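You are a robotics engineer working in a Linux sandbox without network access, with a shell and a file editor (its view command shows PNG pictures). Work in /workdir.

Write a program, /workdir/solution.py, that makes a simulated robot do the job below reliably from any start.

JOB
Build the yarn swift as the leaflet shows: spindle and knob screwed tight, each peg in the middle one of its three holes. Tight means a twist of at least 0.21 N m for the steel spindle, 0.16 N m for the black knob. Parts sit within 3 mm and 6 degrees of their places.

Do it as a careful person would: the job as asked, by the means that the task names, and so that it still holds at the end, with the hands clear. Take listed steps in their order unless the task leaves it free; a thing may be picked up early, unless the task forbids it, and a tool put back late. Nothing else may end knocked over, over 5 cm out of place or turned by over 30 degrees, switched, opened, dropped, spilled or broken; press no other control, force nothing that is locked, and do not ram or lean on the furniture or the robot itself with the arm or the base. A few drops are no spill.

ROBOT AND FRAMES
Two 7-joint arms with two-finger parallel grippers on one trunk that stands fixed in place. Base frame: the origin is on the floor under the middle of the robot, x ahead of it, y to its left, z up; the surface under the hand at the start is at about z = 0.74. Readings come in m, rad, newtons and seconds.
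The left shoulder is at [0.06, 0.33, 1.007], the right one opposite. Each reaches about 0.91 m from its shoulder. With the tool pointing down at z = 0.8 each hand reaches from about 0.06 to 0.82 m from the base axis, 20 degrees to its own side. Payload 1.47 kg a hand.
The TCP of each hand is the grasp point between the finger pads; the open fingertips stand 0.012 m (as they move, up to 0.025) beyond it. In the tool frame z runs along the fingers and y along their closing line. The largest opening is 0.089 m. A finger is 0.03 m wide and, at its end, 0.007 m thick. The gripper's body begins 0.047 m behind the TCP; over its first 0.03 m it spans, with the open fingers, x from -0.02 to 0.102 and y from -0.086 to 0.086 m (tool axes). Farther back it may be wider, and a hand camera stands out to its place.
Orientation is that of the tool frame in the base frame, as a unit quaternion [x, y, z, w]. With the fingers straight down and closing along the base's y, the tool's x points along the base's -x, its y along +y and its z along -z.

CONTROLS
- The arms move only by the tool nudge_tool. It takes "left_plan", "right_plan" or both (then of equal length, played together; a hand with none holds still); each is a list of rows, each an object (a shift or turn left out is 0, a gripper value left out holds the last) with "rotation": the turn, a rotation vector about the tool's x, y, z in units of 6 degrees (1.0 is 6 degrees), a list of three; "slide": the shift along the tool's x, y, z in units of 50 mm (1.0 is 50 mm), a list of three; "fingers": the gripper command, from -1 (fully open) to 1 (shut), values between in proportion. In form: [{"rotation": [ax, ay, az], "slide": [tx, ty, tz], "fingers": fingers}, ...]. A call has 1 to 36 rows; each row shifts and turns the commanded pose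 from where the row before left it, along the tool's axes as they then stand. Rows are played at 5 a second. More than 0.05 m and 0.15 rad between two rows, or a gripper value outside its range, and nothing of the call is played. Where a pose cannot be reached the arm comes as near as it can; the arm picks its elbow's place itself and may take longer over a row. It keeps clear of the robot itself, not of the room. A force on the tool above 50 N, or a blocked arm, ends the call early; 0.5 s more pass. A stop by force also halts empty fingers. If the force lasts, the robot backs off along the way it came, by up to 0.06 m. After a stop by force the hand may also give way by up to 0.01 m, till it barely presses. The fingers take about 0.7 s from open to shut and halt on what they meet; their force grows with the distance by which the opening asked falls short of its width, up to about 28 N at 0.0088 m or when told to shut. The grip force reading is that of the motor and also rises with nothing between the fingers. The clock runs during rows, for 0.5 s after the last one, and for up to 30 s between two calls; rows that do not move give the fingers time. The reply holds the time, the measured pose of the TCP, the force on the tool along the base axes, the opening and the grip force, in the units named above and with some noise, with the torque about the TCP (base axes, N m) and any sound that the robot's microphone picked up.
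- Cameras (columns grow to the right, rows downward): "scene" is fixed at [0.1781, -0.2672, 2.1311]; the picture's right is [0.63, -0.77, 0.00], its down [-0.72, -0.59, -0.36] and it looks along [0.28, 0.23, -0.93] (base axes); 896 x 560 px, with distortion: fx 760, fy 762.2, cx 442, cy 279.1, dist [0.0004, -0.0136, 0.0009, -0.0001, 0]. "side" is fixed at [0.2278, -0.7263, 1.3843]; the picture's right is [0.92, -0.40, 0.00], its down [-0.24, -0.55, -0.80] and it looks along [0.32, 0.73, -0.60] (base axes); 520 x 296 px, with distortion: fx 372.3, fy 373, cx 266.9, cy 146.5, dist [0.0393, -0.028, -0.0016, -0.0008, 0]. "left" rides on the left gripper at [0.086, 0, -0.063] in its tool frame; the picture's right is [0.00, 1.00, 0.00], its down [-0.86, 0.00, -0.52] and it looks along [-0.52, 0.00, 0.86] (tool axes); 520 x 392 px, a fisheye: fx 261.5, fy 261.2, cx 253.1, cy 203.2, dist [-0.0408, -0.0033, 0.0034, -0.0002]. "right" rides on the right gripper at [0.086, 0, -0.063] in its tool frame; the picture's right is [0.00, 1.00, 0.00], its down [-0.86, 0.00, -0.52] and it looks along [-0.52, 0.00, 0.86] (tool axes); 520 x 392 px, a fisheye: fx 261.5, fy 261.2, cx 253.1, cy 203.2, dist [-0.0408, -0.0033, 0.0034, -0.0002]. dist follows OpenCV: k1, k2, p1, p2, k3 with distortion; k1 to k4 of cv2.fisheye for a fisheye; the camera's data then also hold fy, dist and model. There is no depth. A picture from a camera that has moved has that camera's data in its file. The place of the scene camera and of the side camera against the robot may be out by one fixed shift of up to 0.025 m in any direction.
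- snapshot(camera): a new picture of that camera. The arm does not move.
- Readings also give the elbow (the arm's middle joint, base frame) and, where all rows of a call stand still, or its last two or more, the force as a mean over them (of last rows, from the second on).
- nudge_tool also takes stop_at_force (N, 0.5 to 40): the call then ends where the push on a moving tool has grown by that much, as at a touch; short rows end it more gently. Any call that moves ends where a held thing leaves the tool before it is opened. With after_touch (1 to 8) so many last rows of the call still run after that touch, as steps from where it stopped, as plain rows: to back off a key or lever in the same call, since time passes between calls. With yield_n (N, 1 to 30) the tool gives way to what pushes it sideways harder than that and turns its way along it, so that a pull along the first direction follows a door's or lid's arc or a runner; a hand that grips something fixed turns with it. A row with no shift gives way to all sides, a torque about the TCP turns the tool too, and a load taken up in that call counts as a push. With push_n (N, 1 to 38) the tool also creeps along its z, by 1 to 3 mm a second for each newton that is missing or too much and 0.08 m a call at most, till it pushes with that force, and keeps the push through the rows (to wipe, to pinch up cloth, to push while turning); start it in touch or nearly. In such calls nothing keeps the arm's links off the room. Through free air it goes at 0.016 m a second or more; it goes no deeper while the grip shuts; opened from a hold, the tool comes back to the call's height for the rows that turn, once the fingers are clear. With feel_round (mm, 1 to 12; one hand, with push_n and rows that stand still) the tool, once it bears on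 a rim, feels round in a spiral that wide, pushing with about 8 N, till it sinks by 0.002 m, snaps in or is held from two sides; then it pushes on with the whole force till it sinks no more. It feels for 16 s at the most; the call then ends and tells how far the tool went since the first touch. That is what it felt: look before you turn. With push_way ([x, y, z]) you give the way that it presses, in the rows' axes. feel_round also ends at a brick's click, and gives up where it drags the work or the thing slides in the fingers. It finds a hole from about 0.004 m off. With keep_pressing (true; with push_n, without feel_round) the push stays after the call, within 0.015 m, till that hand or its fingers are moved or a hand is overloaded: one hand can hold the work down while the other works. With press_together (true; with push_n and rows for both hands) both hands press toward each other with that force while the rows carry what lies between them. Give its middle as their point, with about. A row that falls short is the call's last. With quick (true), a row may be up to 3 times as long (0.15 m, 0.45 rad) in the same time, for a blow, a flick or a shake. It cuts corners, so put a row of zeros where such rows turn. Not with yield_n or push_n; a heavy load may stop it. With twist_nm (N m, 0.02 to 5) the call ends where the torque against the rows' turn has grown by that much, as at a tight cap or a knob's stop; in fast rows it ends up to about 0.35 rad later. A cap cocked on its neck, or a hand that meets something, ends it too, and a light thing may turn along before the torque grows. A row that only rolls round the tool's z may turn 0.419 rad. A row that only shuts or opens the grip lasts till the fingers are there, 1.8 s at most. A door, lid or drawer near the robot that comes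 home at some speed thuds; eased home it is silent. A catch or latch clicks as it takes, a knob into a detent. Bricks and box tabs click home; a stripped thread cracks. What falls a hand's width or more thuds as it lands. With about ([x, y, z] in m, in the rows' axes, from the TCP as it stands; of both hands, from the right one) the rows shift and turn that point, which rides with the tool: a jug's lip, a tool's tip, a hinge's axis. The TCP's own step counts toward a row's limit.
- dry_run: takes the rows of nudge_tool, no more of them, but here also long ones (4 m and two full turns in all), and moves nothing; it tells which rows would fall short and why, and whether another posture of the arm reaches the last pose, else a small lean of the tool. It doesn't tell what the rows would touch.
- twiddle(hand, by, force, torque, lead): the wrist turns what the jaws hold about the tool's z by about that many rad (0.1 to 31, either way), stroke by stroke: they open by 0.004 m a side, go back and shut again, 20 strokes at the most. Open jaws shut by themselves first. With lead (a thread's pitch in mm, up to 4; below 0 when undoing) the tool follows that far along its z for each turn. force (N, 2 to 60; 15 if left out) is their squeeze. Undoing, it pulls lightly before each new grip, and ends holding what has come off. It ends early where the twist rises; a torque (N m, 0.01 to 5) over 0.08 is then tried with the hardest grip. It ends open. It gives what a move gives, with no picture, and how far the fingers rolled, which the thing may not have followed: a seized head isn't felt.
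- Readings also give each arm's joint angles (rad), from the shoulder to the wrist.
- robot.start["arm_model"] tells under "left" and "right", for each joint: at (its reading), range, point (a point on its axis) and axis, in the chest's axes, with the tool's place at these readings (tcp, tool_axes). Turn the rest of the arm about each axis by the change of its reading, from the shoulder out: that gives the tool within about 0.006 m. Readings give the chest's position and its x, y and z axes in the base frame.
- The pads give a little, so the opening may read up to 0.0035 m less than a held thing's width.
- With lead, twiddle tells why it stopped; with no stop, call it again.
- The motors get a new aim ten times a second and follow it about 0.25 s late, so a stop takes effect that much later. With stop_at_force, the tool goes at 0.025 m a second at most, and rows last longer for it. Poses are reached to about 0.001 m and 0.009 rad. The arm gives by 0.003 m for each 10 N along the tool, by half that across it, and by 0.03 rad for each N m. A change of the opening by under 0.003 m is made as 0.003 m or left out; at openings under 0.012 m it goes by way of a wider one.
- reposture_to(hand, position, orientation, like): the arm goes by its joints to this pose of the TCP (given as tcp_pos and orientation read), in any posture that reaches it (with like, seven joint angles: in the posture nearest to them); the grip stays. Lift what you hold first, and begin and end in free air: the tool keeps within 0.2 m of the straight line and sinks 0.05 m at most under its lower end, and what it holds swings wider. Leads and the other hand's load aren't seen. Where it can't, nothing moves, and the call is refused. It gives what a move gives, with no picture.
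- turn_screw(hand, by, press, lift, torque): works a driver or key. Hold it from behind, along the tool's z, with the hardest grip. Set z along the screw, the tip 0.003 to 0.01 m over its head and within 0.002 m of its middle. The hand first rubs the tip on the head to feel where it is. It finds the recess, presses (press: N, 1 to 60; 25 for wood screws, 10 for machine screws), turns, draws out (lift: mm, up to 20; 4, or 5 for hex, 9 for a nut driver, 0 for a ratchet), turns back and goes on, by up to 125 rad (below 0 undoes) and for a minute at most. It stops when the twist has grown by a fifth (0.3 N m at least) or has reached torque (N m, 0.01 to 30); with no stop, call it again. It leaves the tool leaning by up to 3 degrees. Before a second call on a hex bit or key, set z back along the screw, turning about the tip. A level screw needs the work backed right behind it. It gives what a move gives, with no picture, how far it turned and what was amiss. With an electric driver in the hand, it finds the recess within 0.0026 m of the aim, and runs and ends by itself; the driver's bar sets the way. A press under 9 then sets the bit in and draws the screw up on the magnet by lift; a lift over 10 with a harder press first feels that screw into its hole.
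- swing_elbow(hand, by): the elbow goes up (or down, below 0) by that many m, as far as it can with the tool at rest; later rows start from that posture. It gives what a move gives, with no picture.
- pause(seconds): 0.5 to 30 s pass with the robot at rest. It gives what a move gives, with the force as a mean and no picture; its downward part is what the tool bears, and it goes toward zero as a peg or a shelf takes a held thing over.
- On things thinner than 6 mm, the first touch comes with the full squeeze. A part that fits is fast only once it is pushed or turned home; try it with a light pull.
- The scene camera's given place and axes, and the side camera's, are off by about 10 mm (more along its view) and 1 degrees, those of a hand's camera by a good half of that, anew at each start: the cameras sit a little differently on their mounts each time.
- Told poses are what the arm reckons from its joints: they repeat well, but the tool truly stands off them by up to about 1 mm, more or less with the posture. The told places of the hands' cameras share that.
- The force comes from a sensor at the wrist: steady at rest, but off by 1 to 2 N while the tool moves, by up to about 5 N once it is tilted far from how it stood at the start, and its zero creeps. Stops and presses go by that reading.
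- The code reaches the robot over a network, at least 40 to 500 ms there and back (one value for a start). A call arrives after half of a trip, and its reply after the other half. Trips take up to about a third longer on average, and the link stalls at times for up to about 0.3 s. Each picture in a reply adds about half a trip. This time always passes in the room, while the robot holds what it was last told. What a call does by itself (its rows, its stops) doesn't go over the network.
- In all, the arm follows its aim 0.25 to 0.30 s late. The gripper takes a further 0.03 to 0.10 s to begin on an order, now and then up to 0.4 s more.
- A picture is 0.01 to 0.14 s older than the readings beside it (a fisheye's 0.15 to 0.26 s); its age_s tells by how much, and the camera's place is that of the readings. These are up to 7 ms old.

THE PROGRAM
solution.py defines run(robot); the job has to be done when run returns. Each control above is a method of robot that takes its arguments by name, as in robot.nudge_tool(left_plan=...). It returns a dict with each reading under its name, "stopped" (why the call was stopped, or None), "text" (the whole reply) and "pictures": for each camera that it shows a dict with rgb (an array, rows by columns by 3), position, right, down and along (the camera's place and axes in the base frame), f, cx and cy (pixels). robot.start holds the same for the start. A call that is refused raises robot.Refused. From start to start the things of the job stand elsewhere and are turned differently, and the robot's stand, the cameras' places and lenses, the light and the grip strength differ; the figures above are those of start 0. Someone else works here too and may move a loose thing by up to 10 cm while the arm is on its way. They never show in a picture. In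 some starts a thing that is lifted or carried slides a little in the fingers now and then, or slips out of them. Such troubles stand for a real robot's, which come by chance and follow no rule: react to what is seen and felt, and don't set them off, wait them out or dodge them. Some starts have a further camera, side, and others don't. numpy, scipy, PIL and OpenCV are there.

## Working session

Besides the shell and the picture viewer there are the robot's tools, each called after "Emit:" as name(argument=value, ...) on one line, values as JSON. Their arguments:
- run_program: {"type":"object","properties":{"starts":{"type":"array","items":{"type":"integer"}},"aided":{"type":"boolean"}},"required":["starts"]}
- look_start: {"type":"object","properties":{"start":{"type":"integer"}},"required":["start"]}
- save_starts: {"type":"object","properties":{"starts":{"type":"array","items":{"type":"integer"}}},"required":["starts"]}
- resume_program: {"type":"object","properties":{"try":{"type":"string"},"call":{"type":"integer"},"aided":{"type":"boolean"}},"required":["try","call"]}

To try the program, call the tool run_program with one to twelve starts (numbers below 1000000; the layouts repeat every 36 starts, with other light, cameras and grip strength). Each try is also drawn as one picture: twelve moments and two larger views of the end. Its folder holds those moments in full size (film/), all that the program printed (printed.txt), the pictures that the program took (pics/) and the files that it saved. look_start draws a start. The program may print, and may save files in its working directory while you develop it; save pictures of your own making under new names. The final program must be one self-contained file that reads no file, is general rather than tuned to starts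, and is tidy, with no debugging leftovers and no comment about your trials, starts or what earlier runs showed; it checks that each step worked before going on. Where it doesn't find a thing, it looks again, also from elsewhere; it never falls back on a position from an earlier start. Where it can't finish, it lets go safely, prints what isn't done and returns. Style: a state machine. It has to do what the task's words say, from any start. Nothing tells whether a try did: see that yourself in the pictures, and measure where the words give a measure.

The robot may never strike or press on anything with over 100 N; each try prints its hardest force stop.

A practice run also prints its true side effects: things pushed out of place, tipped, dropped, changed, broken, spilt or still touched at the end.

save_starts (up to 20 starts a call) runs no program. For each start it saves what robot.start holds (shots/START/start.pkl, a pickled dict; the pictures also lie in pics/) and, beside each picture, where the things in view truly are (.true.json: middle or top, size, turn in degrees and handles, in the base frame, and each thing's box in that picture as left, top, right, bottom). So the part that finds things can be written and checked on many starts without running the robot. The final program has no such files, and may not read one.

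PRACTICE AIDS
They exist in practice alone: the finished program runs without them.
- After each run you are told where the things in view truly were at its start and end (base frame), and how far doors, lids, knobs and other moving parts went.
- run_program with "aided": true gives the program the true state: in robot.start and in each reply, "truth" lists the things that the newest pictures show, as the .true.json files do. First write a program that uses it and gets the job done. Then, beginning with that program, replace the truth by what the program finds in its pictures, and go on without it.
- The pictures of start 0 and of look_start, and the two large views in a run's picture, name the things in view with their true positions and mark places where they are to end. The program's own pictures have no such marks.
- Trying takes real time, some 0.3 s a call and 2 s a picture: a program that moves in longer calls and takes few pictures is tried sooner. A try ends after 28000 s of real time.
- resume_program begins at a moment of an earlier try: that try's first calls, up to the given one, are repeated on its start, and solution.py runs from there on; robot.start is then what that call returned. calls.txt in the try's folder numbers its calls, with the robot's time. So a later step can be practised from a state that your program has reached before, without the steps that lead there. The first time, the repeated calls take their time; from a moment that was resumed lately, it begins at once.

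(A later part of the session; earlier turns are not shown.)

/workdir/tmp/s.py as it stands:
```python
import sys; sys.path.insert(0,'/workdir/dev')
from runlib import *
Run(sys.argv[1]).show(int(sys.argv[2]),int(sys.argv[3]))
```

Emit:
run_program(starts=[14,20,34,6,9,10,13,15], aided=true)

```text
start 14: the program ran to its end; ended at 1129 s after 492 calls; force stops 0; side effects: none; picture: runs/029_start14/film.png
truly, at the start (base frame, m): beech foot middle [0.647, -0.025, 0.753], turned -124.0 degrees; walnut foot middle [0.795, -0.276, 0.753], turned -85.0 degrees; beech arm middle [0.431, 0.123, 0.749], turned -116.0 degrees; walnut arm middle [0.57, -0.387, 0.749], turned 3.0 degrees; wooden spacer middle [0.535, -0.137, 0.753], turned -124.0 degrees; brass bearing ring middle [0.785, -0.114, 0.744], turned -66.0 degrees; brass bearing ring middle [0.723, -0.252, 0.744], turned 104.0 degrees; wooden peg middle [0.637, 0.212, 0.798], turned 80.0 degrees; wooden peg middle [0.628, 0.163, 0.798], turned 80.0 degrees; wooden peg middle [0.686, 0.203, 0.798], turned 80.0 degrees; wooden peg middle [0.677, 0.154, 0.798], turned 80.0 degrees; steel spindle middle [0.804, 0.152, 0.751], turned -42.0 degrees; black knob middle [0.595, -0.269, 0.75], turned -77.0 degrees; starched round mat middle [0.675, 0.52, 0.788], turned -79.0 degrees; drying stand middle [0.675, 0.52, 0.763], turned 90.0 degrees
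truly, at the end (base frame, m): beech foot middle [0.519, -0.066, 0.753], turned -154.0 degrees; walnut foot middle [0.519, -0.067, 0.753], turned 116.0 degrees; beech arm middle [0.52, -0.066, 0.825], turned -108.0 degrees; walnut arm middle [0.52, -0.066, 0.825], turned -19.0 degrees; wooden spacer middle [0.519, -0.067, 0.795], turned -146.0 degrees; brass bearing ring middle [0.52, -0.066, 0.812], turned -106.0 degrees; brass bearing ring middle [0.52, -0.066, 0.838], turned 93.0 degrees; wooden peg middle [0.624, -0.101, 0.866], turned -79.0 degrees; wooden peg middle [0.416, -0.031, 0.866], turned 146.0 degrees; wooden peg middle [0.553, 0.038, 0.866], turned 12.0 degrees; wooden peg middle [0.487, -0.172, 0.866], turned -107.0 degrees; steel spindle middle [0.519, -0.066, 0.799], turned -120.0 degrees; black knob middle [0.519, -0.066, 0.853], turned -90.0 degrees; starched round mat middle [0.675, 0.52, 0.788], turned -79.0 degrees; drying stand middle [0.675, 0.52, 0.763], turned 90.0 degrees
spindle: tightened with 0.29 N m
knob: tightened with 0.29 N m
The swift is built.
calls 492 real 2089

start 20: the program ran to its end; ended at 862 s after 290 calls; force stops 0; side effects: none; picture: runs/029_start20/film.png
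truly, at the start (base frame, m): beech foot middle [0.679, 0.06, 0.753], turned -177.0 degrees; walnut foot middle [0.605, -0.148, 0.753], turned -71.0 degrees; beech arm middle [0.495, 0.23, 0.749], turned -90.0 degrees; walnut arm middle [0.397, 0.036, 0.749], turned 88.0 degrees; wooden spacer middle [0.747, -0.285, 0.753], turned -126.0 degrees; brass bearing ring middle [0.571, 0.117, 0.744], turned -72.0 degrees; brass bearing ring middle [0.714, -0.025, 0.744], turned 143.0 degrees; wooden peg middle [0.573, 0.269, 0.798], turned 104.0 degrees; wooden peg middle [0.585, 0.22, 0.798], turned 104.0 degrees; wooden peg middle [0.622, 0.281, 0.798], turned 104.0 degrees; wooden peg middle [0.634, 0.232, 0.798], turned 104.0 degrees; steel spindle middle [0.709, 0.212, 0.751], turned -110.0 degrees; black knob middle [0.88, -0.256, 0.75], turned -50.0 degrees; peg block middle [0.628, 0.257, 0.753], turned -76.0 degrees
truly, at the end (base frame, m): beech foot middle [0.482, -0.073, 0.753], turned 42.0 degrees; walnut foot middle [0.482, -0.073, 0.753], turned -47.0 degrees; beech arm middle [0.482, -0.073, 0.825], turned -93.0 degrees; walnut arm middle [0.481, -0.073, 0.825], turned -3.0 degrees; wooden spacer middle [0.482, -0.072, 0.795], turned -97.0 degrees; brass bearing ring middle [0.482, -0.073, 0.812], turned -91.0 degrees; brass bearing ring middle [0.714, -0.025, 0.744], turned 143.0 degrees; wooden peg middle [0.573, 0.269, 0.798], turned 104.0 degrees; wooden peg middle [0.585, 0.22, 0.798], turned 104.0 degrees; wooden peg middle [0.622, 0.281, 0.798], turned 104.0 degrees; wooden peg middle [0.634, 0.232, 0.798], turned 104.0 degrees; steel spindle middle [0.482, -0.073, 0.799], turned -15.0 degrees; black knob middle [0.88, -0.256, 0.75], turned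 -50.0 degrees; starched round mat middle [0.625, 0.62, 0.788], turned -79.0 degrees; peg block middle [0.628, 0.257, 0.753], turned -76.0 degrees
spindle: tightened with 0.29 N m
walnut arm: the walnut arm is not where it was
upper ring: the right arm cannot reach its goal
upper ring: the right arm cannot reach its goal
upper ring: the right arm cannot reach its goal
upper ring: the right arm cannot reach its goal
upper ring: the right arm cannot reach its goal
upper ring: the right arm cannot reach its goal
upper ring: the right arm cannot reach its goal
upper ring: the right arm cannot reach its goal
upper ring: the right arm cannot reach its goal
upper ring: the right arm cannot reach its goal
Not done: upper ring not fitted; knob not fitted; peg 1 not fitted; peg 2 not fitted; peg 3 not fitted; peg 4 not fitted
calls 290 real 837

start 34: the program ran to its end; ended at 1087 s after 495 calls; force stops 0; side effects: none; picture: runs/029_start34/film.png
truly, at the start (base frame, m): beech foot middle [0.687, 0.415, 0.753], turned 174.0 degrees; walnut foot middle [0.583, -0.074, 0.753], turned 80.0 degrees; beech arm middle [0.392, 0.183, 0.749], turned -4.0 degrees; walnut arm middle [0.506, -0.16, 0.749], turned -92.0 degrees; wooden spacer middle [0.705, -0.24, 0.753], turned -80.0 degrees; brass bearing ring middle [0.599, 0.142, 0.744], turned -150.0 degrees; brass bearing ring middle [0.423, -0.091, 0.744], turned -16.0 degrees; wooden peg middle [0.556, 0.304, 0.798], turned 101.0 degrees; wooden peg middle [0.565, 0.255, 0.798], turned 101.0 degrees; wooden peg middle [0.605, 0.314, 0.798], turned 101.0 degrees; wooden peg middle [0.614, 0.264, 0.798], turned 101.0 degrees; steel spindle middle [0.776, 0.334, 0.751], turned -160.0 degrees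; black knob middle [0.686, -0.014, 0.75], turned -175.0 degrees; peg block middle [0.61, 0.289, 0.753], turned -79.0 degrees
truly, at the end (base frame, m): beech foot middle [0.482, -0.052, 0.753], turned 32.0 degrees; walnut foot middle [0.482, -0.052, 0.753], turned -57.0 degrees; beech arm middle [0.481, -0.052, 0.825], turned -101.0 degrees; walnut arm middle [0.481, -0.052, 0.825], turned 167.0 degrees; wooden spacer middle [0.482, -0.052, 0.795], turned -109.0 degrees; brass bearing ring middle [0.482, -0.052, 0.812], turned 119.0 degrees; brass bearing ring middle [0.482, -0.051, 0.838], turned -94.0 degrees; wooden peg middle [0.589, -0.076, 0.866], turned -58.0 degrees; wooden peg middle [0.374, -0.027, 0.866], turned 153.0 degrees; wooden peg middle [0.503, 0.057, 0.866], turned 34.0 degrees; wooden peg middle [0.459, -0.16, 0.866], turned -100.0 degrees; steel spindle middle [0.482, -0.052, 0.799], turned -41.0 degrees; black knob middle [0.482, -0.052, 0.853], turned -103.0 degrees; peg block middle [0.61, 0.289, 0.753], turned -79.0 degrees; starched round mat middle [0.625, 0.67, 0.788], turned -79.0 degrees; drying stand middle [0.625, 0.67, 0.763], turned 90.0 degrees
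spindle: tightened with 0.27 N m
knob: tightened with 0.29 N m
The swift is built.
calls 495 real 1799

start 6: the program ran to its end; ended at 1080 s after 479 calls; force stops 0; side effects: none; picture: runs/029_start6/film.png
truly, at the start (base frame, m): beech foot middle [0.632, 0.007, 0.753], turned -95.0 degrees; walnut foot middle [0.766, -0.107, 0.753], turned 69.0 degrees; beech arm middle [0.485, 0.183, 0.749], turned 79.0 degrees; walnut arm middle [0.532, -0.24, 0.749], turned -90.0 degrees; wooden spacer middle [0.713, -0.366, 0.753], turned -40.0 degrees; brass bearing ring middle [0.477, -0.142, 0.744], turned 94.0 degrees; brass bearing ring middle [0.595, -0.255, 0.744], turned 167.0 degrees; wooden peg middle [0.629, 0.235, 0.798], turned 80.0 degrees; wooden peg middle [0.62, 0.185, 0.798], turned 80.0 degrees; wooden peg middle [0.678, 0.226, 0.798], turned 80.0 degrees; wooden peg middle [0.669, 0.177, 0.798], turned 80.0 degrees; steel spindle middle [0.808, 0.27, 0.751], turned 29.0 degrees; black knob middle [0.747, -0.298, 0.75], turned 140.0 degrees
truly, at the end (base frame, m): beech foot middle [0.596, -0.024, 0.753], turned -172.0 degrees; walnut foot middle [0.596, -0.024, 0.753], turned -80.0 degrees; beech arm middle [0.596, -0.024, 0.825], turned 56.0 degrees; walnut arm middle [0.596, -0.024, 0.825], turned -35.0 degrees; wooden spacer middle [0.596, -0.024, 0.795], turned 13.0 degrees; brass bearing ring middle [0.596, -0.024, 0.812], turned 46.0 degrees; brass bearing ring middle [0.596, -0.024, 0.838], turned 163.0 degrees; wooden peg middle [0.686, -0.087, 0.866], turned -80.0 degrees; wooden peg middle [0.506, 0.039, 0.866], turned 130.0 degrees; wooden peg middle [0.657, 0.068, 0.866], turned 11.0 degrees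; wooden peg middle [0.535, -0.116, 0.866], turned -123.0 degrees; steel spindle middle [0.596, -0.024, 0.799], turned -31.0 degrees; black knob middle [0.596, -0.024, 0.853], turned -125.0 degrees; starched round mat middle [0.675, 0.57, 0.788], turned -79.0 degrees; drying stand middle [0.675, 0.57, 0.763], turned 90.0 degrees
spindle: tightened with 0.26 N m
knob: tightened with 0.25 N m
The swift is built.
calls 479 real 1796

start 9: the program ran to its end; ended at 1202 s after 504 calls; force stops 0; side effects: none; picture: runs/029_start9/film.png
truly, at the start (base frame, m): beech foot middle [0.628, 0.041, 0.753], turned 160.0 degrees; walnut foot middle [0.602, -0.167, 0.753], turned 89.0 degrees; beech arm middle [0.4, 0.124, 0.749], turned -89.0 degrees; walnut arm middle [0.534, -0.206, 0.749], turned -88.0 degrees; wooden spacer middle [0.781, -0.286, 0.753], turned 151.0 degrees; brass bearing ring middle [0.446, -0.155, 0.744], turned -46.0 degrees; brass bearing ring middle [0.73, -0.202, 0.744], turned 10.0 degrees; wooden peg middle [0.568, 0.227, 0.798], turned 100.0 degrees; wooden peg middle [0.577, 0.177, 0.798], turned 100.0 degrees; wooden peg middle [0.617, 0.235, 0.798], turned 100.0 degrees; wooden peg middle [0.626, 0.186, 0.798], turned 100.0 degrees; steel spindle middle [0.811, 0.306, 0.751], turned 150.0 degrees; black knob middle [0.739, -0.071, 0.75], turned 109.0 degrees; starched round mat middle [0.675, 0.57, 0.788], turned -79.0 degrees; drying stand middle [0.675, 0.57, 0.763], turned 90.0 degrees
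truly, at the end (base frame, m): beech foot middle [0.52, -0.035, 0.753], turned -158.0 degrees; walnut foot middle [0.52, -0.035, 0.753], turned -67.0 degrees; beech arm middle [0.52, -0.035, 0.825], turned -111.0 degrees; walnut arm middle [0.52, -0.035, 0.825], turned 157.0 degrees; wooden spacer middle [0.519, -0.035, 0.795], turned 178.0 degrees; brass bearing ring middle [0.52, -0.035, 0.812], turned -96.0 degrees; brass bearing ring middle [0.52, -0.035, 0.838], turned -12.0 degrees; wooden peg middle [0.621, -0.077, 0.866], turned -67.0 degrees; wooden peg middle [0.418, 0.007, 0.866], turned 143.0 degrees; wooden peg middle [0.559, 0.067, 0.866], turned 24.0 degrees; wooden peg middle [0.48, -0.138, 0.866], turned -127.0 degrees; steel spindle middle [0.52, -0.035, 0.799], turned 2.0 degrees; black knob middle [0.52, -0.035, 0.853], turned -123.0 degrees; starched round mat middle [0.675, 0.57, 0.788], turned -79.0 degrees; drying stand middle [0.675, 0.57, 0.763], turned 90.0 degrees; peg block middle [0.621, 0.211, 0.753], turned -80.0 degrees
walnut foot: the walnut foot is not where it was
spindle: tightened with 0.37 N m
knob: tightened with 0.29 N m
The swift is built.
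calls 504 real 1931

start 10: the program ran to its end; ended at 1131 s after 494 calls; force stops 0; side effects: none; picture: runs/029_start10/film.png
truly, at the start (base frame, m): beech foot middle [0.463, 0.349, 0.753], turned 124.0 degrees; walnut foot middle [0.779, -0.197, 0.753], turned -178.0 degrees; beech arm middle [0.394, -0.038, 0.749], turned -106.0 degrees; walnut arm middle [0.556, -0.092, 0.749], turned -97.0 degrees; wooden spacer middle [0.459, -0.285, 0.753], turned 122.0 degrees; brass bearing ring middle [0.666, -0.032, 0.744], turned -138.0 degrees; brass bearing ring middle [0.719, -0.022, 0.744], turned 56.0 degrees; wooden peg middle [0.595, 0.33, 0.798], turned 90.0 degrees; wooden peg middle [0.595, 0.28, 0.798], turned 90.0 degrees; wooden peg middle [0.645, 0.33, 0.798], turned 90.0 degrees; wooden peg middle [0.645, 0.28, 0.798], turned 90.0 degrees; steel spindle middle [0.706, 0.166, 0.751], turned 135.0 degrees; black knob middle [0.649, -0.27, 0.75], turned 8.0 degrees; peg block middle [0.645, 0.305, 0.753], turned -90.0 degrees; starched round mat middle [0.625, 0.67, 0.788], turned -79.0 degrees
truly, at the end (base frame, m): beech foot middle [0.544, -0.085, 0.753], turned 40.0 degrees; walnut foot middle [0.544, -0.085, 0.753], turned 129.0 degrees; beech arm middle [0.543, -0.086, 0.825], turned -93.0 degrees; walnut arm middle [0.543, -0.086, 0.825], turned -4.0 degrees; wooden spacer middle [0.544, -0.085, 0.795], turned 127.0 degrees; brass bearing ring middle [0.544, -0.085, 0.812], turned -165.0 degrees; brass bearing ring middle [0.544, -0.085, 0.838], turned 7.0 degrees; wooden peg middle [0.652, -0.094, 0.866], turned -64.0 degrees; wooden peg middle [0.434, -0.078, 0.866], turned 161.0 degrees; wooden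 peg middle [0.548, 0.024, 0.866], turned 27.0 degrees; wooden peg middle [0.538, -0.194, 0.866], turned -93.0 degrees; steel spindle middle [0.544, -0.085, 0.799], turned 21.0 degrees; black knob middle [0.544, -0.085, 0.853], turned 125.0 degrees; peg block middle [0.644, 0.305, 0.753], turned -90.0 degrees; starched round mat middle [0.625, 0.67, 0.788], turned -79.0 degrees
spindle: tightened with 0.24 N m
knob: tightened with 0.27 N m
The swift is built.
calls 494 real 1843

start 13: the program ran to its end; ended at 1158 s after 516 calls; force stops 0; side effects: none; picture: runs/029_start13/film.png
truly, at the start (base frame, m): beech foot middle [0.607, -0.024, 0.753], turned -62.0 degrees; walnut foot middle [0.757, -0.303, 0.753], turned -147.0 degrees; beech arm middle [0.526, 0.129, 0.749], turned -171.0 degrees; walnut arm middle [0.327, -0.101, 0.749], turned 85.0 degrees; wooden spacer middle [0.598, -0.196, 0.753], turned -3.0 degrees; brass bearing ring middle [0.679, -0.183, 0.744], turned 134.0 degrees; brass bearing ring middle [0.606, -0.277, 0.744], turned -58.0 degrees; wooden peg middle [0.571, 0.284, 0.798], turned 109.0 degrees; wooden peg middle [0.588, 0.237, 0.798], turned 109.0 degrees; wooden peg middle [0.619, 0.301, 0.798], turned 109.0 degrees; wooden peg middle [0.635, 0.253, 0.798], turned 109.0 degrees; steel spindle middle [0.791, 0.297, 0.751], turned -152.0 degrees; black knob middle [0.448, -0.197, 0.75], turned -14.0 degrees; peg block middle [0.627, 0.277, 0.753], turned -71.0 degrees
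truly, at the end (base frame, m): beech foot middle [0.567, -0.023, 0.753], turned -135.0 degrees; walnut foot middle [0.567, -0.023, 0.753], turned 136.0 degrees; beech arm middle [0.567, -0.023, 0.825], turned 90.0 degrees; walnut arm middle [0.567, -0.023, 0.825], turned 0.0 degrees; wooden spacer middle [0.568, -0.022, 0.795], turned 25.0 degrees; brass bearing ring middle [0.568, -0.023, 0.838], turned -19.0 degrees; wooden peg middle [0.567, -0.133, 0.866], turned -121.0 degrees; wooden peg middle [0.567, 0.087, 0.866], turned 75.0 degrees; wooden peg middle [0.677, -0.023, 0.866], turned -45.0 degrees; wooden peg middle [0.457, -0.023, 0.866], turned -180.0 degrees; steel spindle middle [0.567, -0.023, 0.799], turned 6.0 degrees; black knob middle [0.567, -0.023, 0.853], turned 108.0 degrees; starched round mat middle [0.625, 0.62, 0.788], turned -79.0 degrees; peg block middle [0.626, 0.277, 0.753], turned -71.0 degrees; drying stand middle [0.625, 0.62, 0.763], turned 90.0 degrees
spindle: tightened with 0.29 N m
knob: tightened with 0.29 N m
The swift is built.
calls 516 real 1757

start 15: the program ran to its end; ended at 1187 s after 468 calls; force stops 0; side effects: none; picture: runs/029_start15/film.png
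truly, at the start (base frame, m): beech foot middle [0.712, 0.137, 0.753], turned 83.0 degrees; walnut foot middle [0.612, 0.07, 0.753], turned 109.0 degrees; beech arm middle [0.493, 0.249, 0.749], turned -89.0 degrees; walnut arm middle [0.415, 0.118, 0.749], turned -79.0 degrees; wooden spacer middle [0.739, -0.066, 0.753], turned 168.0 degrees; brass bearing ring middle [0.637, -0.323, 0.744], turned 163.0 degrees; brass bearing ring middle [0.629, -0.066, 0.744], turned 73.0 degrees; wooden peg middle [0.577, 0.354, 0.798], turned 86.0 degrees; wooden peg middle [0.574, 0.304, 0.798], turned 86.0 degrees; wooden peg middle [0.627, 0.351, 0.798], turned 86.0 degrees; wooden peg middle [0.624, 0.301, 0.798], turned 86.0 degrees; steel spindle middle [0.716, 0.419, 0.751], turned -56.0 degrees; black knob middle [0.765, -0.135, 0.75], turned -9.0 degrees; peg block middle [0.625, 0.326, 0.753], turned -94.0 degrees
truly, at the end (base frame, m): beech foot middle [0.477, -0.066, 0.753], turned 46.0 degrees; walnut foot middle [0.477, -0.066, 0.753], turned 135.0 degrees; beech arm middle [0.477, -0.066, 0.825], turned -88.0 degrees; walnut arm middle [0.477, -0.066, 0.825], turned 0.0 degrees; wooden spacer middle [0.477, -0.066, 0.795], turned 142.0 degrees; brass bearing ring middle [0.477, -0.065, 0.838], turned -124.0 degrees; brass bearing ring middle [0.477, -0.065, 0.812], turned 25.0 degrees; wooden peg middle [0.588, -0.064, 0.866], turned -60.0 degrees; wooden peg middle [0.368, -0.066, 0.866], turned 75.0 degrees; wooden peg middle [0.474, 0.044, 0.866], turned 31.0 degrees; wooden peg middle [0.481, -0.175, 0.866], turned 153.0 degrees; steel spindle middle [0.477, -0.066, 0.799], turned 6.0 degrees; black knob middle [0.477, -0.066, 0.853], turned -100.0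 degrees; peg block middle [0.625, 0.326, 0.753], turned -94.0 degrees; starched round mat middle [0.625, 0.67, 0.788], turned -79.0 degrees; drying stand middle [0.625, 0.67, 0.763], turned 90.0 degrees
spindle: tightened with 0.29 N m
knob: tightened with 0.29 N m
The swift is built.
calls 468 real 1948
```

```bash
cd /workdir && grep -n "upper ring\|MISHAP\|travel fell" runs/029_start20/notes.txt | head -40; tail -60 runs/029_start20/notes.txt | cut -c1-220 | head -70
```

```text
129:   175 MISHAP the walnut arm is not where it was
151:195 t=496 FETCH upper ring
154:   197 travel fell short right [6.5 7.3 -61.2] [0.37, 1.218, 0.319, 0.389, -0.297, 1.553, -0.799]
156:   198 MISHAP the right arm cannot reach its goal
157:198 t=511 RECOVER upper ring
159:200 t=517 SEARCH upper ring
161:205 t=534 FETCH upper ring
164:   207 travel fell short right [4.8 5.7 -48.4] [0.407, 1.274, 0.178, 0.311, -0.173, 1.562, -0.836]
166:   208 MISHAP the right arm cannot reach its goal
167:208 t=550 RECOVER upper ring
169:210 t=557 SEARCH upper ring
171:215 t=572 FETCH upper ring
174:   217 travel fell short right [5.1 6.0 -49.4] [0.428, 1.239, 0.024, 0.368, -0.019, 1.538, -0.86]
176:   218 MISHAP the right arm cannot reach its goal
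177:218 t=589 RECOVER upper ring
179:220 t=595 SEARCH upper ring
181:225 t=611 FETCH upper ring
184:   227 travel fell short right [4.9 7.2 -48.1] [0.428, 1.244, 0.017, 0.365, -0.016, 1.538, -0.084]
186:   228 MISHAP the right arm cannot reach its goal
187:228 t=627 RECOVER upper ring
189:230 t=633 SEARCH upper ring
191:235 t=649 FETCH upper ring
194:   237 travel fell short right [5.8 6.5 -49.7] [0.421, 1.216, 0.049, 0.41, -0.04, 1.522, -0.852]
196:   238 MISHAP the right arm cannot reach its goal
197:238 t=665 RECOVER upper ring
199:240 t=671 SEARCH upper ring
201:245 t=687 FETCH upper ring
204:   247 travel fell short right [4.4 5.3 -51.9] [0.429, 1.189, 0.012, 0.457, -0.012, 1.492, -0.084]
206:   248 MISHAP the right arm cannot reach its goal
207:248 t=703 RECOVER upper ring
209:250 t=710 SEARCH upper ring
211:255 t=726 FETCH upper ring
214:   257 travel fell short right [4.7 5.7 -50.1] [0.424, 1.203, 0.03, 0.435, -0.024, 1.504, -0.855]
216:   258 MISHAP the right arm cannot reach its goal
217:258 t=742 RECOVER upper ring
219:260 t=748 SEARCH upper ring
221:265 t=764 FETCH upper ring
224:   267 travel fell short right [4.4 7.2 -50.7] [0.417, 1.26, 0.08, 0.326, -0.075, 1.555, -0.077]
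226:   268 MISHAP the right arm cannot reach its goal
227:268 t=780 RECOVER upper ring
230 t=633 SEARCH upper ring
   235 missing []
235 t=649 FETCH upper ring
   235 plan right right 4.27 0.00 1.99 48.50
   237 !! right hand out of reach, approached as far as the arm can: row 18 (row 18: the arm is stretched; short by 0.008 m and 0.017 rad)
   237 travel fell short right [5.8 6.5 -49.7] [0.421, 1.216, 0.049, 0.41, -0.04, 1.522, -0.852]
   238 !! right hand out of reach, approached as far as the arm can: row 1 (row 1: the arm is stretched; short by 0.009 m and 0.0 rad)
   238 MISHAP the right arm cannot reach its goal
238 t=665 RECOVER upper ring
   239 !! right hand out of reach, approached as far as the arm can: row 2 (row 2: the arm is stretched; short by 0.008 m and 0.0 rad)
240 t=671 SEARCH upper ring
   245 missing []
245 t=687 FETCH upper ring
   245 plan right right 3.99 0.00 1.99 56.50
   247 !! right hand out of reach, approached as far as the arm can: row 18 (row 18: the arm is stretched; short by 0.006 m and 0.0 rad)
   247 travel fell short right [4.4 5.3 -51.9] [0.429, 1.189, 0.012, 0.457, -0.012, 1.492, -0.084]
   248 !! right hand out of reach, approached as far as the arm can: row 1 (row 1: the arm is stretched; short by 0.017 m and 0.0 rad)
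   248 MISHAP the right arm cannot reach its goal
248 t=703 RECOVER upper ring
   249 !! right hand out of reach, approached as far as the arm can: row 2 (row 2: the arm is stretched; short by 0.006 m and 0.0 rad)
250 t=710 SEARCH upper ring
   255 missing []
255 t=726 FETCH upper ring
   255 plan right right 4.04 0.00 1.99 56.50
   257 !! right hand out of reach, approached as far as the arm can: row 18 (row 18: the arm is stretched; short by 0.007 m and 0.017 rad)
   257 travel fell short right [4.7 5.7 -50.1] [0.424, 1.203, 0.03, 0.435, -0.024, 1.504, -0.855]
   258 !! right hand out of reach, approached as far as the arm can: row 1 (row 1: the arm is stretched; short by 0.017 m and 0.0 rad)
   258 MISHAP the right arm cannot reach its goal
258 t=742 RECOVER upper ring
   259 !! right hand out of reach, approached as far as the arm can: row 2 (row 2: the arm is stretched; short by 0.006 m and 0.0 rad)
260 t=748 SEARCH upper ring
   265 missing []
265 t=764 FETCH upper ring
   265 plan right right 3.99 0.00 1.99 56.50
   267 !! right hand out of reach, approached as far as the arm can: row 18 (row 18: the arm is stretched; short by 0.009 m and 0.0 rad)
   267 travel fell short right [4.4 7.2 -50.7] [0.417, 1.26, 0.08, 0.326, -0.075, 1.555, -0.077]
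   268 !! right hand out of reach, approached as far as the arm can: row 1 (row 1: the arm is stretched; short by 0.017 m and 0.0 rad)
   268 MISHAP the right arm cannot reach its goal
268 t=780 RECOVER upper ring
   269 !! right hand out of reach, approached as far as the arm can: row 3 (row 3: the arm is stretched; short by 0.013 m and 0.0 rad)
270 t=787 SEARCH upper ring
   275 missing []
275 t=804 FETCH upper ring
   275 plan right right 4.21 0.00 1.99 48.50
   277 !! right hand out of reach, approached as far as the arm can: row 18 (row 18: the arm is stretched; short by 0.006 m and 0.0 rad)
   277 travel fell short right [5.8 3.3 -48.7] [0.435, 1.206, 0.016, 0.431, -0.021, 1.506, -0.344]
   278 !! right hand out of reach, approached as far as the arm can: row 1 (row 1: the arm is stretched; short by 0.01 m and 0.0 rad)
   278 MISHAP the right arm cannot reach its goal
278 t=819 RECOVER upper ring
   279 !! right hand out of reach, approached as far as the arm can: row 2 (row 2: the arm is stretched; short by 0.006 m and 0.0 rad)
280 t=825 SEARCH upper ring
   285 missing []
285 t=841 FETCH upper ring
   285 plan right right 4.05 0.00 1.99 56.50
   287 !! right hand out of reach, approached as far as the arm can: row 18 (row 18: the arm is stretched; short by 0.008 m and 0.017 rad)
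   287 travel fell short right [4.0 7.5 -50.2] [0.428, 1.21, 0.005, 0.422, -0.003, 1.511, -0.862]
   288 !! right hand out of reach, approached as far as the arm can: row 1 (row 1: the arm is stretched; short by 0.018 m and 0.0 rad)
   288 MISHAP the right arm cannot reach its goal
288 t=856 GIVE_UP upper ring
   289 !! right hand out of reach, approached as far as the arm can: row 3 (row 3: the arm is stretched; short by 0.012 m and 0.0 rad)
```

```bash
cd /workdir && cat src/d_plan.py
```

```text
# ---------------------------------------------------------------------------------------------
# Ways to hold the parts
# ---------------------------------------------------------------------------------------------

ARMS, FEET = ("beech arm", "walnut arm"), ("beech foot", "walnut foot")
BARS = ARMS + FEET


@dataclass(eq=False)
class Grip:
    """The tool's pose in a part's frame. mounts: whether the part can be fitted while held so."""
    tool: np.ndarray
    width: float
    cost: float
    mounts: bool


def pinch(width, point, tilt=0, aside=0, depth=0, frame=np.eye(4), cost=0.0, mounts=False):
    """A grip (mm, degrees) with a point of the part depth behind the fingertips and aside from their middle."""
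    tool = frame @ moved(pointing_down(0, tilt * DEG), np.array(point) * MM)
    return Grip(tool @ shift(-aside * MM, 0, depth * MM - fingertip(width * MM)), width * MM, cost, mounts)


def bar_grips(shape, places, tilts, rolls=(0,)):
    """Grips across a bar's +x half, tilted along it and rolled about it.

    places: distances from its middle, below zero with the camera outside, and their costs.
    """
    grips = []
    for (place, cost), tilt, roll in itertools.product(places, tilts, rolls):
        slant = abs(wrap(roll, 90))
        width, height = np.ptp(shape.corners, axis=0)[[2, 1] if round(roll / 90) % 2 else [1, 2]] / MM
        low = 2.5 + 15 * abs(np.sin(tilt * DEG)) + (width / 2 + 13) * np.sin(slant * DEG) - height / 2
        frame = shift(*shape.middle) @ turn(z=np.pi * (place < 0)) @ turn(x=roll * DEG)
        grips.append(pinch(width + slant / 8, (place, 0, low), tilt, frame=frame, mounts=roll == 0,
                           cost=cost + abs(tilt) / 40 + slant / 2))
    return grips


def drum_grips(width, height, mounts):
    """Grips across a round part from all slants, firm ones and ones that keep clear of the table."""
    return [pinch(width, (0, 0, height), tilt, aside, depth, mounts=mounts,
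                  cost=0.5 + abs(np.sin(tilt * DEG)) + abs(aside) / 15 + (6 - depth) / 4)
            for tilt in range(-180, 180, 12) for aside in (-9, 0, 9) for depth in (0.5, 2.5, 6)]


BAR_PLACES = ((42, 0), (-42, 0.8), (70, 2.5), (-70, 3.3))
LEANING_GRIPS = {kind: bar_grips(SHAPES[kind], BAR_PLACES, (0, 15, -15), (9, -9, 16, -16)) for kind in BARS}
GRIPS = {kind: bar_grips(SHAPES[kind], BAR_PLACES, (0, 15, -15, 30), (0, 90, -90, 180)) for kind in BARS}
GRIPS.update({
    "spacer": [pinch(27, (0, 0, 12), mounts=True)] + drum_grips(27, 16, True),
    "ring": [pinch(26.5, (0, 0, 1.5), mounts=True)] + drum_grips(26.5, 4.5, True),
    "knob": [pinch(30, (0, 0, 6), mounts=True)] + drum_grips(30, 13, False),
    "spindle": [pinch(8, (0, 0, 75), mounts=True), pinch(8, (0, 0, 84), cost=1.5, mounts=True),
                *(pinch(29.5, (0, 0, 29), side * tilt, 0, 6, cost=abs(tilt - 90) / 40)
                  for side in (-1, 1) for tilt in (70, 90, 110)),
                *(pinch(16, (0, 0, radius), 0, aside, frame=shift(z=29 * MM) @ turn(x=np.pi / 2), cost=radius / 4 + abs(aside) / 12)
                  for radius in (7, 9) for aside in (-8, 0, 8)),
                *(pinch(8, (0, 0, place), side * 98, 0, depth, cost=1 + abs(place - 35) / 30)
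                  for side in (-1, 1) for place, depth in ((3, 10), (58, 6), (68, 5), (80, 4), (95, 3)))],
    "peg": [pinch(14, (0, 0, 35), mounts=True), pinch(14, (0, 0, 44), cost=2.0, mounts=True),
            *(pinch(14, (0, 0, place), side * (90 + tilt), 0, depth, cost=place / 30 + abs(tilt) / 15)
              for side in (-1, 1) for place in (20, 50, 75)
              for tilt, depth in ((0, 4), (20, 1), (-20, 1), (35, -3), (-35, -3)))],
})
FOOT_HOLDS = bar_grips(SHAPES["beech foot"], ((84, 0),), (-25, -33, -41, -50)) + \
    bar_grips(SHAPES["beech foot"], ((-84, 0.3),), (20, 33))
ARM_HOLDS = bar_grips(SHAPES["beech arm"], ((147, 0),), (0, -15, -30)) + \
    bar_grips(SHAPES["beech arm"], ((-147, 0.3),), (0, 15, 30))
COLLAR_HOLDS = [pinch(29.5, (0, 0, 28), -40, -8, 1.5), pinch(29.5, (0, 0, 28), -33, -8, 1.5, cost=0.5)]


@lru_cache(maxsize=None)
def symmetries(kind, step=15):
    """The turns, in a part's frame, that leave it looking the same."""
    if kind in BARS:
        return [np.eye(4), turn(z=np.pi)]
    middle = SHAPES[kind].middle
    flips = [np.eye(4), shift(*middle) @ turn(y=np.pi) @ shift(*-middle)][:2 if kind in ("spacer", "ring") else 1]
    return [flip @ turn(z=angle * DEG) for flip in flips for angle in range(0, 360, step)]


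# ---------------------------------------------------------------------------------------------
# Planning
# ---------------------------------------------------------------------------------------------

HOVER = 55 * MM
STANDOFF = 65 * MM


class Relief:
    """A height map of what stands on the table. The hands come to everything from straight above."""

    ORIGIN, SIZE = np.array([-0.1, -0.8]), np.array([650, 800])
    CROWDING = ((0, 8.0), (1, 4.0), (2, 2.0), (3, 1.0), (5, 0.3), (7, 0.0))

    def __init__(self, points):
        heights = np.full(self.SIZE, TABLE, np.float32)
        np.maximum.at(heights, self.cells(points), points[:, 2])
        self.maps = {0: cv2.morphologyEx(heights, cv2.MORPH_CLOSE, np.ones((5, 5)))}

    def cells(self, points):
        cells = np.clip(np.rint((points[..., :2] - self.ORIGIN) / CELL).astype(int), 0, self.SIZE - 1)
        return cells[..., 0], cells[..., 1]

    def widened(self, margin):
        if margin not in self.maps:
            self.maps[margin] = cv2.dilate(self.maps[0], cv2.getStructuringElement(cv2.MORPH_ELLIPSE, (2 * margin + 1,) * 2))
        return self.maps[margin]

    def rise(self, points, margin=12):
        """How far the points must rise to be over everything within margin cells of them."""
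        return (self.widened(margin)[self.cells(points)] - points[:, 2]).max()

    def crowding(self, tool, opening):
        """A cost for how close the gripper comes to things beside it; infinity if it touches."""
        skin = gripper(opening).skin
        points = apply(tool, skin)
        points[:, 2] -= 4 * MM * ramp(fingertip(opening) - skin[:, 2], 0.01, 0.04)
        cells, crowding = self.cells(points), np.inf
        for margin, cost in self.CROWDING:
            if (self.widened(margin)[cells] > points[:, 2] - 0.5 * MM).any():
                break
            crowding = cost
        return crowding

    def distances(self):
        """How far each cell is from the nearest thing."""
        return cv2.distanceTransform((self.maps[0] < TABLE + 2 * MM).astype(np.uint8), cv2.DIST_L2, 5) * CELL


@dataclass
class Stance:
    """A hand at a part that is turned by variant, and how wide the hand opens there."""
    cost: float
    hand: str
    grip: Grip
    variant: np.ndarray
    opening: float

    def tool(self, part_pose):
        return part_pose @ self.variant @ self.grip.tool


@dataclass
class Transfer:
    """How a part is taken and set down. With a meeting it changes hands there, in the receiver's stance."""
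    cost: float
    take: Stance
    give: Stance
    meeting: np.ndarray = None
    receiver: Stance = None


def cheapest(options):
    return min((option for option in options if option), key=lambda option: option.cost, default=None)


@lru_cache(maxsize=None)
def shared_grips(kind, first, second):
    """The turns of the second grip at which a hand can take the part over from one with the first."""
    def gap(relative, openings, backs):
        points = apply(relative, gripper(openings[1]).skin)
        return min(gripper(openings[0]).distance(points + back).min() for back in backs)

    variants, ways = [], (0, 0.5 * STANDOFF, STANDOFF)
    for variant in symmetries(kind, 45):
        relative = inverse(first.tool) @ variant @ second.tool
        if (gap(relative, (first.width, second.width + 0.024), [-way * relative[:3, 2] for way in ways]) > 5 * MM
                and gap(relative, (first.width + 0.016, second.width), [way * UP for way in ways]) > 5 * MM):
            variants.append(variant)
    return variants


class Planner:
    """Chooses stances among the things on the table. The targets are about to be gripped."""

    def __init__(self, arms, obstacles, targets=()):
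        self.arms = arms
        self.bare = Relief(obstacles)
        self.full = Relief(np.vstack([obstacles] + [body.skin() for body in targets])) if targets else self.bare

    def stance(self, hand, grip, part_pose, variants, taking=True, rise=HOVER, sequel=lambda tool: [], penalty=lambda tool: 0):
        """The best stance with this grip, or None. sequel: the poses that the hand goes on to; penalty: a further cost."""
        arm, relief, best = self.arms[hand], self.full if taking else self.bare, None
        tools = [part_pose @ variant @ grip.tool for variant in variants]
        strains = [max(arm.strain(each) + penalty(each) for each in [tool, *sequel(tool)]) for tool in tools]
        for k in np.argsort(strains):
            limit, later = best.cost if best else np.inf, sequel(tools[k])
            if strains[k] >= limit:
                break
            shut = max(self.bare.crowding(tool, grip.width) for tool in [tools[k], *later])
            if strains[k] + shut >= limit:
                continue
            crowding, opening = min((relief.crowding(tools[k], grip.width + play) + abs(play - 0.022) * 10, grip.width + play)
                                    for play in (0.030, 0.022, 0.016, 0.012, 0.008))
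            cost = strains[k] + max(shut, crowding)
            if cost < limit and arm.reaches(tools[k], moved(tools[k], rise * UP), *later[-1:]):
                best = Stance(cost, hand, grip, variants[k], opening)
        return best

    def hold(self, hands, grips, part_pose, variants, **options):
        """The best stance of any of the hands with any of the grips, or None."""
        stances = [self.stance(hand, grip, part_pose, variants, **options) for hand in hands for grip in grips]
        return min(filter(None, stances), key=lambda stance: stance.cost + stance.grip.cost, default=None)

    def carry(self, body, grips, goal, variants, hands=HANDS, **options):
        """The best way to take the part to the goal in one hand, or None."""
        best = None
        for grip, hand in itertools.product(sorted(grips, key=lambda grip: grip.cost), hands):
            if best and grip.cost + 2.0 >= best.cost:
                break
            take = self.stance(hand, grip, body.pose, symmetries(body.kind))
            if give := take and self.stance(hand, grip, goal, variants, False, **options):
                best = cheapest([best, Transfer(grip.cost + take.cost + give.cost, take, give)])
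        return best

    def hand_over(self, body, grips, goal, variants, hands=HANDS, **options):
        """The best way to take the part in one hand and bring it to the goal in the other, or None."""
        takes = [self.stance(OTHER[hand], grip, body.pose, symmetries(body.kind)) for hand in hands for grip in GRIPS[body.kind]]
        gives = [self.stance(hand, grip, goal, variants, False, **options) for hand in hands for grip in grips]
        pairs = [Transfer(take.cost + take.grip.cost + give.cost + give.grip.cost, take, give)
                 for take, give in itertools.product(filter(None, takes), filter(None, gives)) if take.hand != give.hand]
        for pair in sorted(pairs, key=lambda pair: pair.cost):
            for variant, meeting in self.meetings(body, pair):
                pair.meeting, pair.receiver = meeting, Stance(0.0, pair.give.hand, pair.give.grip, variant, pair.give.grip.width + 0.024)
                return pair
        return None

    def meetings(self, body, pair):
        """Poses in the air at which both hands can hold the part, with the turn of the receiver's grip.

        Crossed closing lines come first, since each pair of pads then squares the part for the other.
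        """
        giver, receiver, options = self.arms[pair.take.hand], self.arms[pair.give.hand], []
        first = pair.take.grip.tool
        for variant in shared_grips(body.kind, pair.take.grip, pair.give.grip):
            second = variant @ pair.give.grip.tool
            across, down = unit((first - second)[:3, 2]), (first + second)[:3, 2]
            downs = [unit(down)] if norm(down) > 0.3 else [unit(np.cross(across, side * first[:3, 1])) for side in (-1, 1)]
            for down, heading, x, y in itertools.product(downs, (60, 90, 120), (0.42, 0.52), (-0.1, 0.0, 0.1)):
                upright = pose(np.array([across, np.cross(across, down), -down]))
                meeting = shift(x, y, TABLE + 0.15) @ turn(z=-giver.side * heading * DEG) @ upright @ shift(*-body.shape.middle)
                strain = giver.strain(meeting @ first) + receiver.strain(meeting @ second)
                options.append((strain + abs(y) + 5 * abs(first[:3, 1] @ second[:3, 1]), variant, meeting))
        for cost, variant, meeting in sorted(options, key=lambda option: option[0]):
            tools = [meeting @ first, meeting @ variant @ pair.give.grip.tool]
            if np.isfinite(cost):
                points = np.vstack([body.at(meeting).skin()] + [apply(tool, gripper(0.06).skin) for tool in tools])
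                lift = (max(self.bare.rise(points), TABLE + 0.04 - points[:, 2].min()) + 0.025) * UP
                if all(arm.reaches(moved(tool, lift), moved(tool, lift) @ shift(z=-STANDOFF))
                       for arm, tool in zip((giver, receiver), tools)):
                    yield variant, moved(meeting, lift)

    def free_spots(self, body, attitude, area, site, keep_out, for_both):
        """Poses in which the part can lie on a clear spot away from the site, the best first."""
        distances, spots = self.bare.distances(), []
        places = np.mgrid[area[0, 0]:area[1, 0]:0.015, area[0, 1]:area[1, 1]:0.015, TABLE:TABLE + 0.5].reshape(3, -1).T
        near, far = np.sort([norm((places - arm.pivots[0])[:, :2]) for arm in self.arms.values()], 0)
        costs = norm(places - body.middle) + 4 * np.maximum((far if for_both else near) - 0.62, 0) + 4 * np.maximum(0.3 - near, 0)
        for angle in np.arange(0, 360, 15) * DEG:
            lying = turn(z=angle) @ resting(body.kind, attitude)
            skin = apply(lying, body.shape.skin)[:, :2]
            points = places[:, None, :2] + np.unique(np.rint(skin / 0.012), axis=0) * 0.012
            room = np.minimum(distances[self.bare.cells(points)], norm(points - site[:2]) - keep_out + 0.03).min(1)
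            inside = ((points > area[0]) & (points < area[1])).all((1, 2))
            merit = np.where(inside & (room > 0.025), costs + 8 * np.maximum(0.05 - room, 0), np.inf)
            spots.append((merit.min(), moved(lying, places[merit.argmin()])))
        spots.sort(key=lambda spot: spot[0])
        turns = symmetries(body.kind, 90) if len(body.shape.drums) and abs(attitude[2, 2]) < 0.99 else [np.eye(4)]
        return [spot @ each for merit, spot in spots if np.isfinite(merit) and merit < spots[0][0] + 0.12 for each in turns]

    def viewpoint(self, place, hands, points, avoid):
        """A hand and a pose for it that looks at the place from a heading unlike those to avoid.

        The points ride on the tool and stay clear of everything.
        """
        options = []
        for hand, heading, tilt in itertools.product(hands, np.arange(0, 360, 20) * DEG, np.array([-15, 0, 15]) * DEG):
            tool = pointing_down(heading, tilt)
            tool = moved(tool, place + [0, 0, 0.01] - apply(tool, [-0.03, 0, 0.13]))
            tool = moved(tool, max(self.bare.rise(apply(tool, points)) + 0.03, 0) * UP)
            alike = sum(abs(wrap(heading - other)) < 70 * DEG for other in avoid)
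            options.append((self.arms[hand].strain(tool) + 3 * alike + 10 * tool[2, 3], hand, tool))
        for _, hand, tool in sorted(options, key=lambda option: option[0]):
            if self.arms[hand].reaches(tool):
                return hand, tool
        raise Mishap("no hand can look at that place")

    def route(self, hand, start, goal, points, floor):
        """Poses a row apart that take the points, which ride on the tool, over everything on the way."""
        arm = self.arms[hand]
        ends = [np.r_[tool[:3, 3], arm.twist(tool), attitude_of(tool)[1]] for tool in (start, goal)]
        change = ends[1] - ends[0]
        turning = abs(change[3] + arm.azimuth(goal[:3, 3]) - arm.azimuth(start[:3, 3]))
        count = int(max(norm(change[:3]) / 0.035, np.hypot(turning, norm(change[4:])) / 0.125)) + 1
        tools = [moved(turn(*v[4:]) @ pose(arm.upright(v[:3], v[3])[:3, :3]), v[:3]) for v in np.linspace(*ends, count + 1)]
        heights = []
        for tool in tools:
            placed = apply(tool, points)
            heights.append(tool[2, 3] + max(self.bare.rise(placed) + 0.015, floor - placed[:, 2].min(), 0))
        heights = np.minimum(np.maximum.accumulate(heights), np.maximum.accumulate(heights[::-1])[::-1])
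        heights = cv2.dilate(heights, np.ones(3)).ravel()
        corners = [start] + [moved(tool, (height - tool[2, 3]) * UP) for tool, height in zip(tools, heights)] + [goal]
        return [step for a, b in zip(corners, corners[1:]) if not np.allclose(a, b, atol=0.3 * MM)
                for step in straight(a, b, 0.045)]
```

```bash
cd /workdir && sed -n 125,162p runs/029_start20/notes.txt | cut -c1-250; python3 tmp/s.py 029_start20 195 199
```

```text
172 t=438 FETCH walnut arm
   172 plan left left 1.86 0.00 1.44 58.00
   175   ERR walnut arm [-69.7 -44.6 0.0] tilt 0 0.00
   175 sight walnut arm [0.0 0.0 0.0] 0.00 0
   175 MISHAP the walnut arm is not where it was
175 t=449 RECOVER walnut arm
177 t=456 SEARCH walnut arm
   181 find walnut arm [460.9 362.1 749.0] 0.00
   181 missing []
181 t=464 FETCH walnut arm
   181 plan left left 1.82 0.00 1.44 58.00
   183 sight walnut arm [0.30 0.70 -0.00] 1.00 178
   185 grip 27.90 28.00 [-0.10 0.0 -0.40]
186 t=476 MOUNT walnut arm
   188 slid? 0.87 131 134 0.89 132 135
   188 load 1 [-0.29 -0.04 0.03] [0.01 -0.11 -0.06] 0.87 131
   188 cross beech arm 1.00 198 199
   188 cross beech foot 1.00 91 92
   188 swift [-0.19 1.5 0.0] [41.8 133.3 87.4]
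   188 aim spindle [0.48 -0.40 -0.00] 0.97 33
   193 gap -0.55 [0.20 0.20 -0.50]
194 t=496 CHECK walnut arm
   195 cross beech arm 1.00 364 365
   195 cross beech foot 0.99 154 155
   195 swift [0.25 -0.62 0.0] [42.2 133.4 87.5 177.5]
   195 check walnut arm [-0.59 -0.19 -1.0] 1.00 137 137
195 t=496 FETCH upper ring
   195 plan right right 4.27 0.00 1.99 48.50
   197 !! right hand out of reach, approached as far as the arm can: row 18 (row 18: the arm is stretched; short by 0.009 m and 0.017 rad)
   197 travel fell short right [6.5 7.3 -61.2] [0.37, 1.218, 0.319, 0.389, -0.297, 1.553, -0.799]
   198 !! right hand out of reach, approached as far as the arm can: row 1 (row 1: the arm is stretched; short by 0.02 m and 0.0 rad)
   198 MISHAP the right arm cannot reach its goal
198 t=511 RECOVER upper ring
   199 !! right hand out of reach, approached as far as the arm can: row 2 (row 2: the arm is stretched; short by 0.006 m and 0.0 rad)
200 t=517 SEARCH upper ring
   205 missing []
205 t=534 FETCH upper ring
   205 plan right right 4.05 0.00 1.99 56.50
195 snap left
196 nudge l 17 {} t505.0 [ 377.7  441.5 1028.1] F [0.5, -0.1, -0.8] M [0.04, 0.08, 0.01] w50.5 
197 nudge r 23 {} t509.9 [707.5 -31.9 882.5] F [0.0, -0.4, 0.4] M [0.07, -0.01, -0.01] w50.5 
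198 nudge r 5 {} t511.0 [705.6 -32.4 890.6] F [0.0, 0.0, 0.3] M [0.02, 0.01, -0.01] w50.5 
199 nudge r 8 {} t512.4 [704.3 -32.7 900.6] F [0.7, 0.0, -0.2] M [0.0, 0.1, 0.01] w50.5 
```

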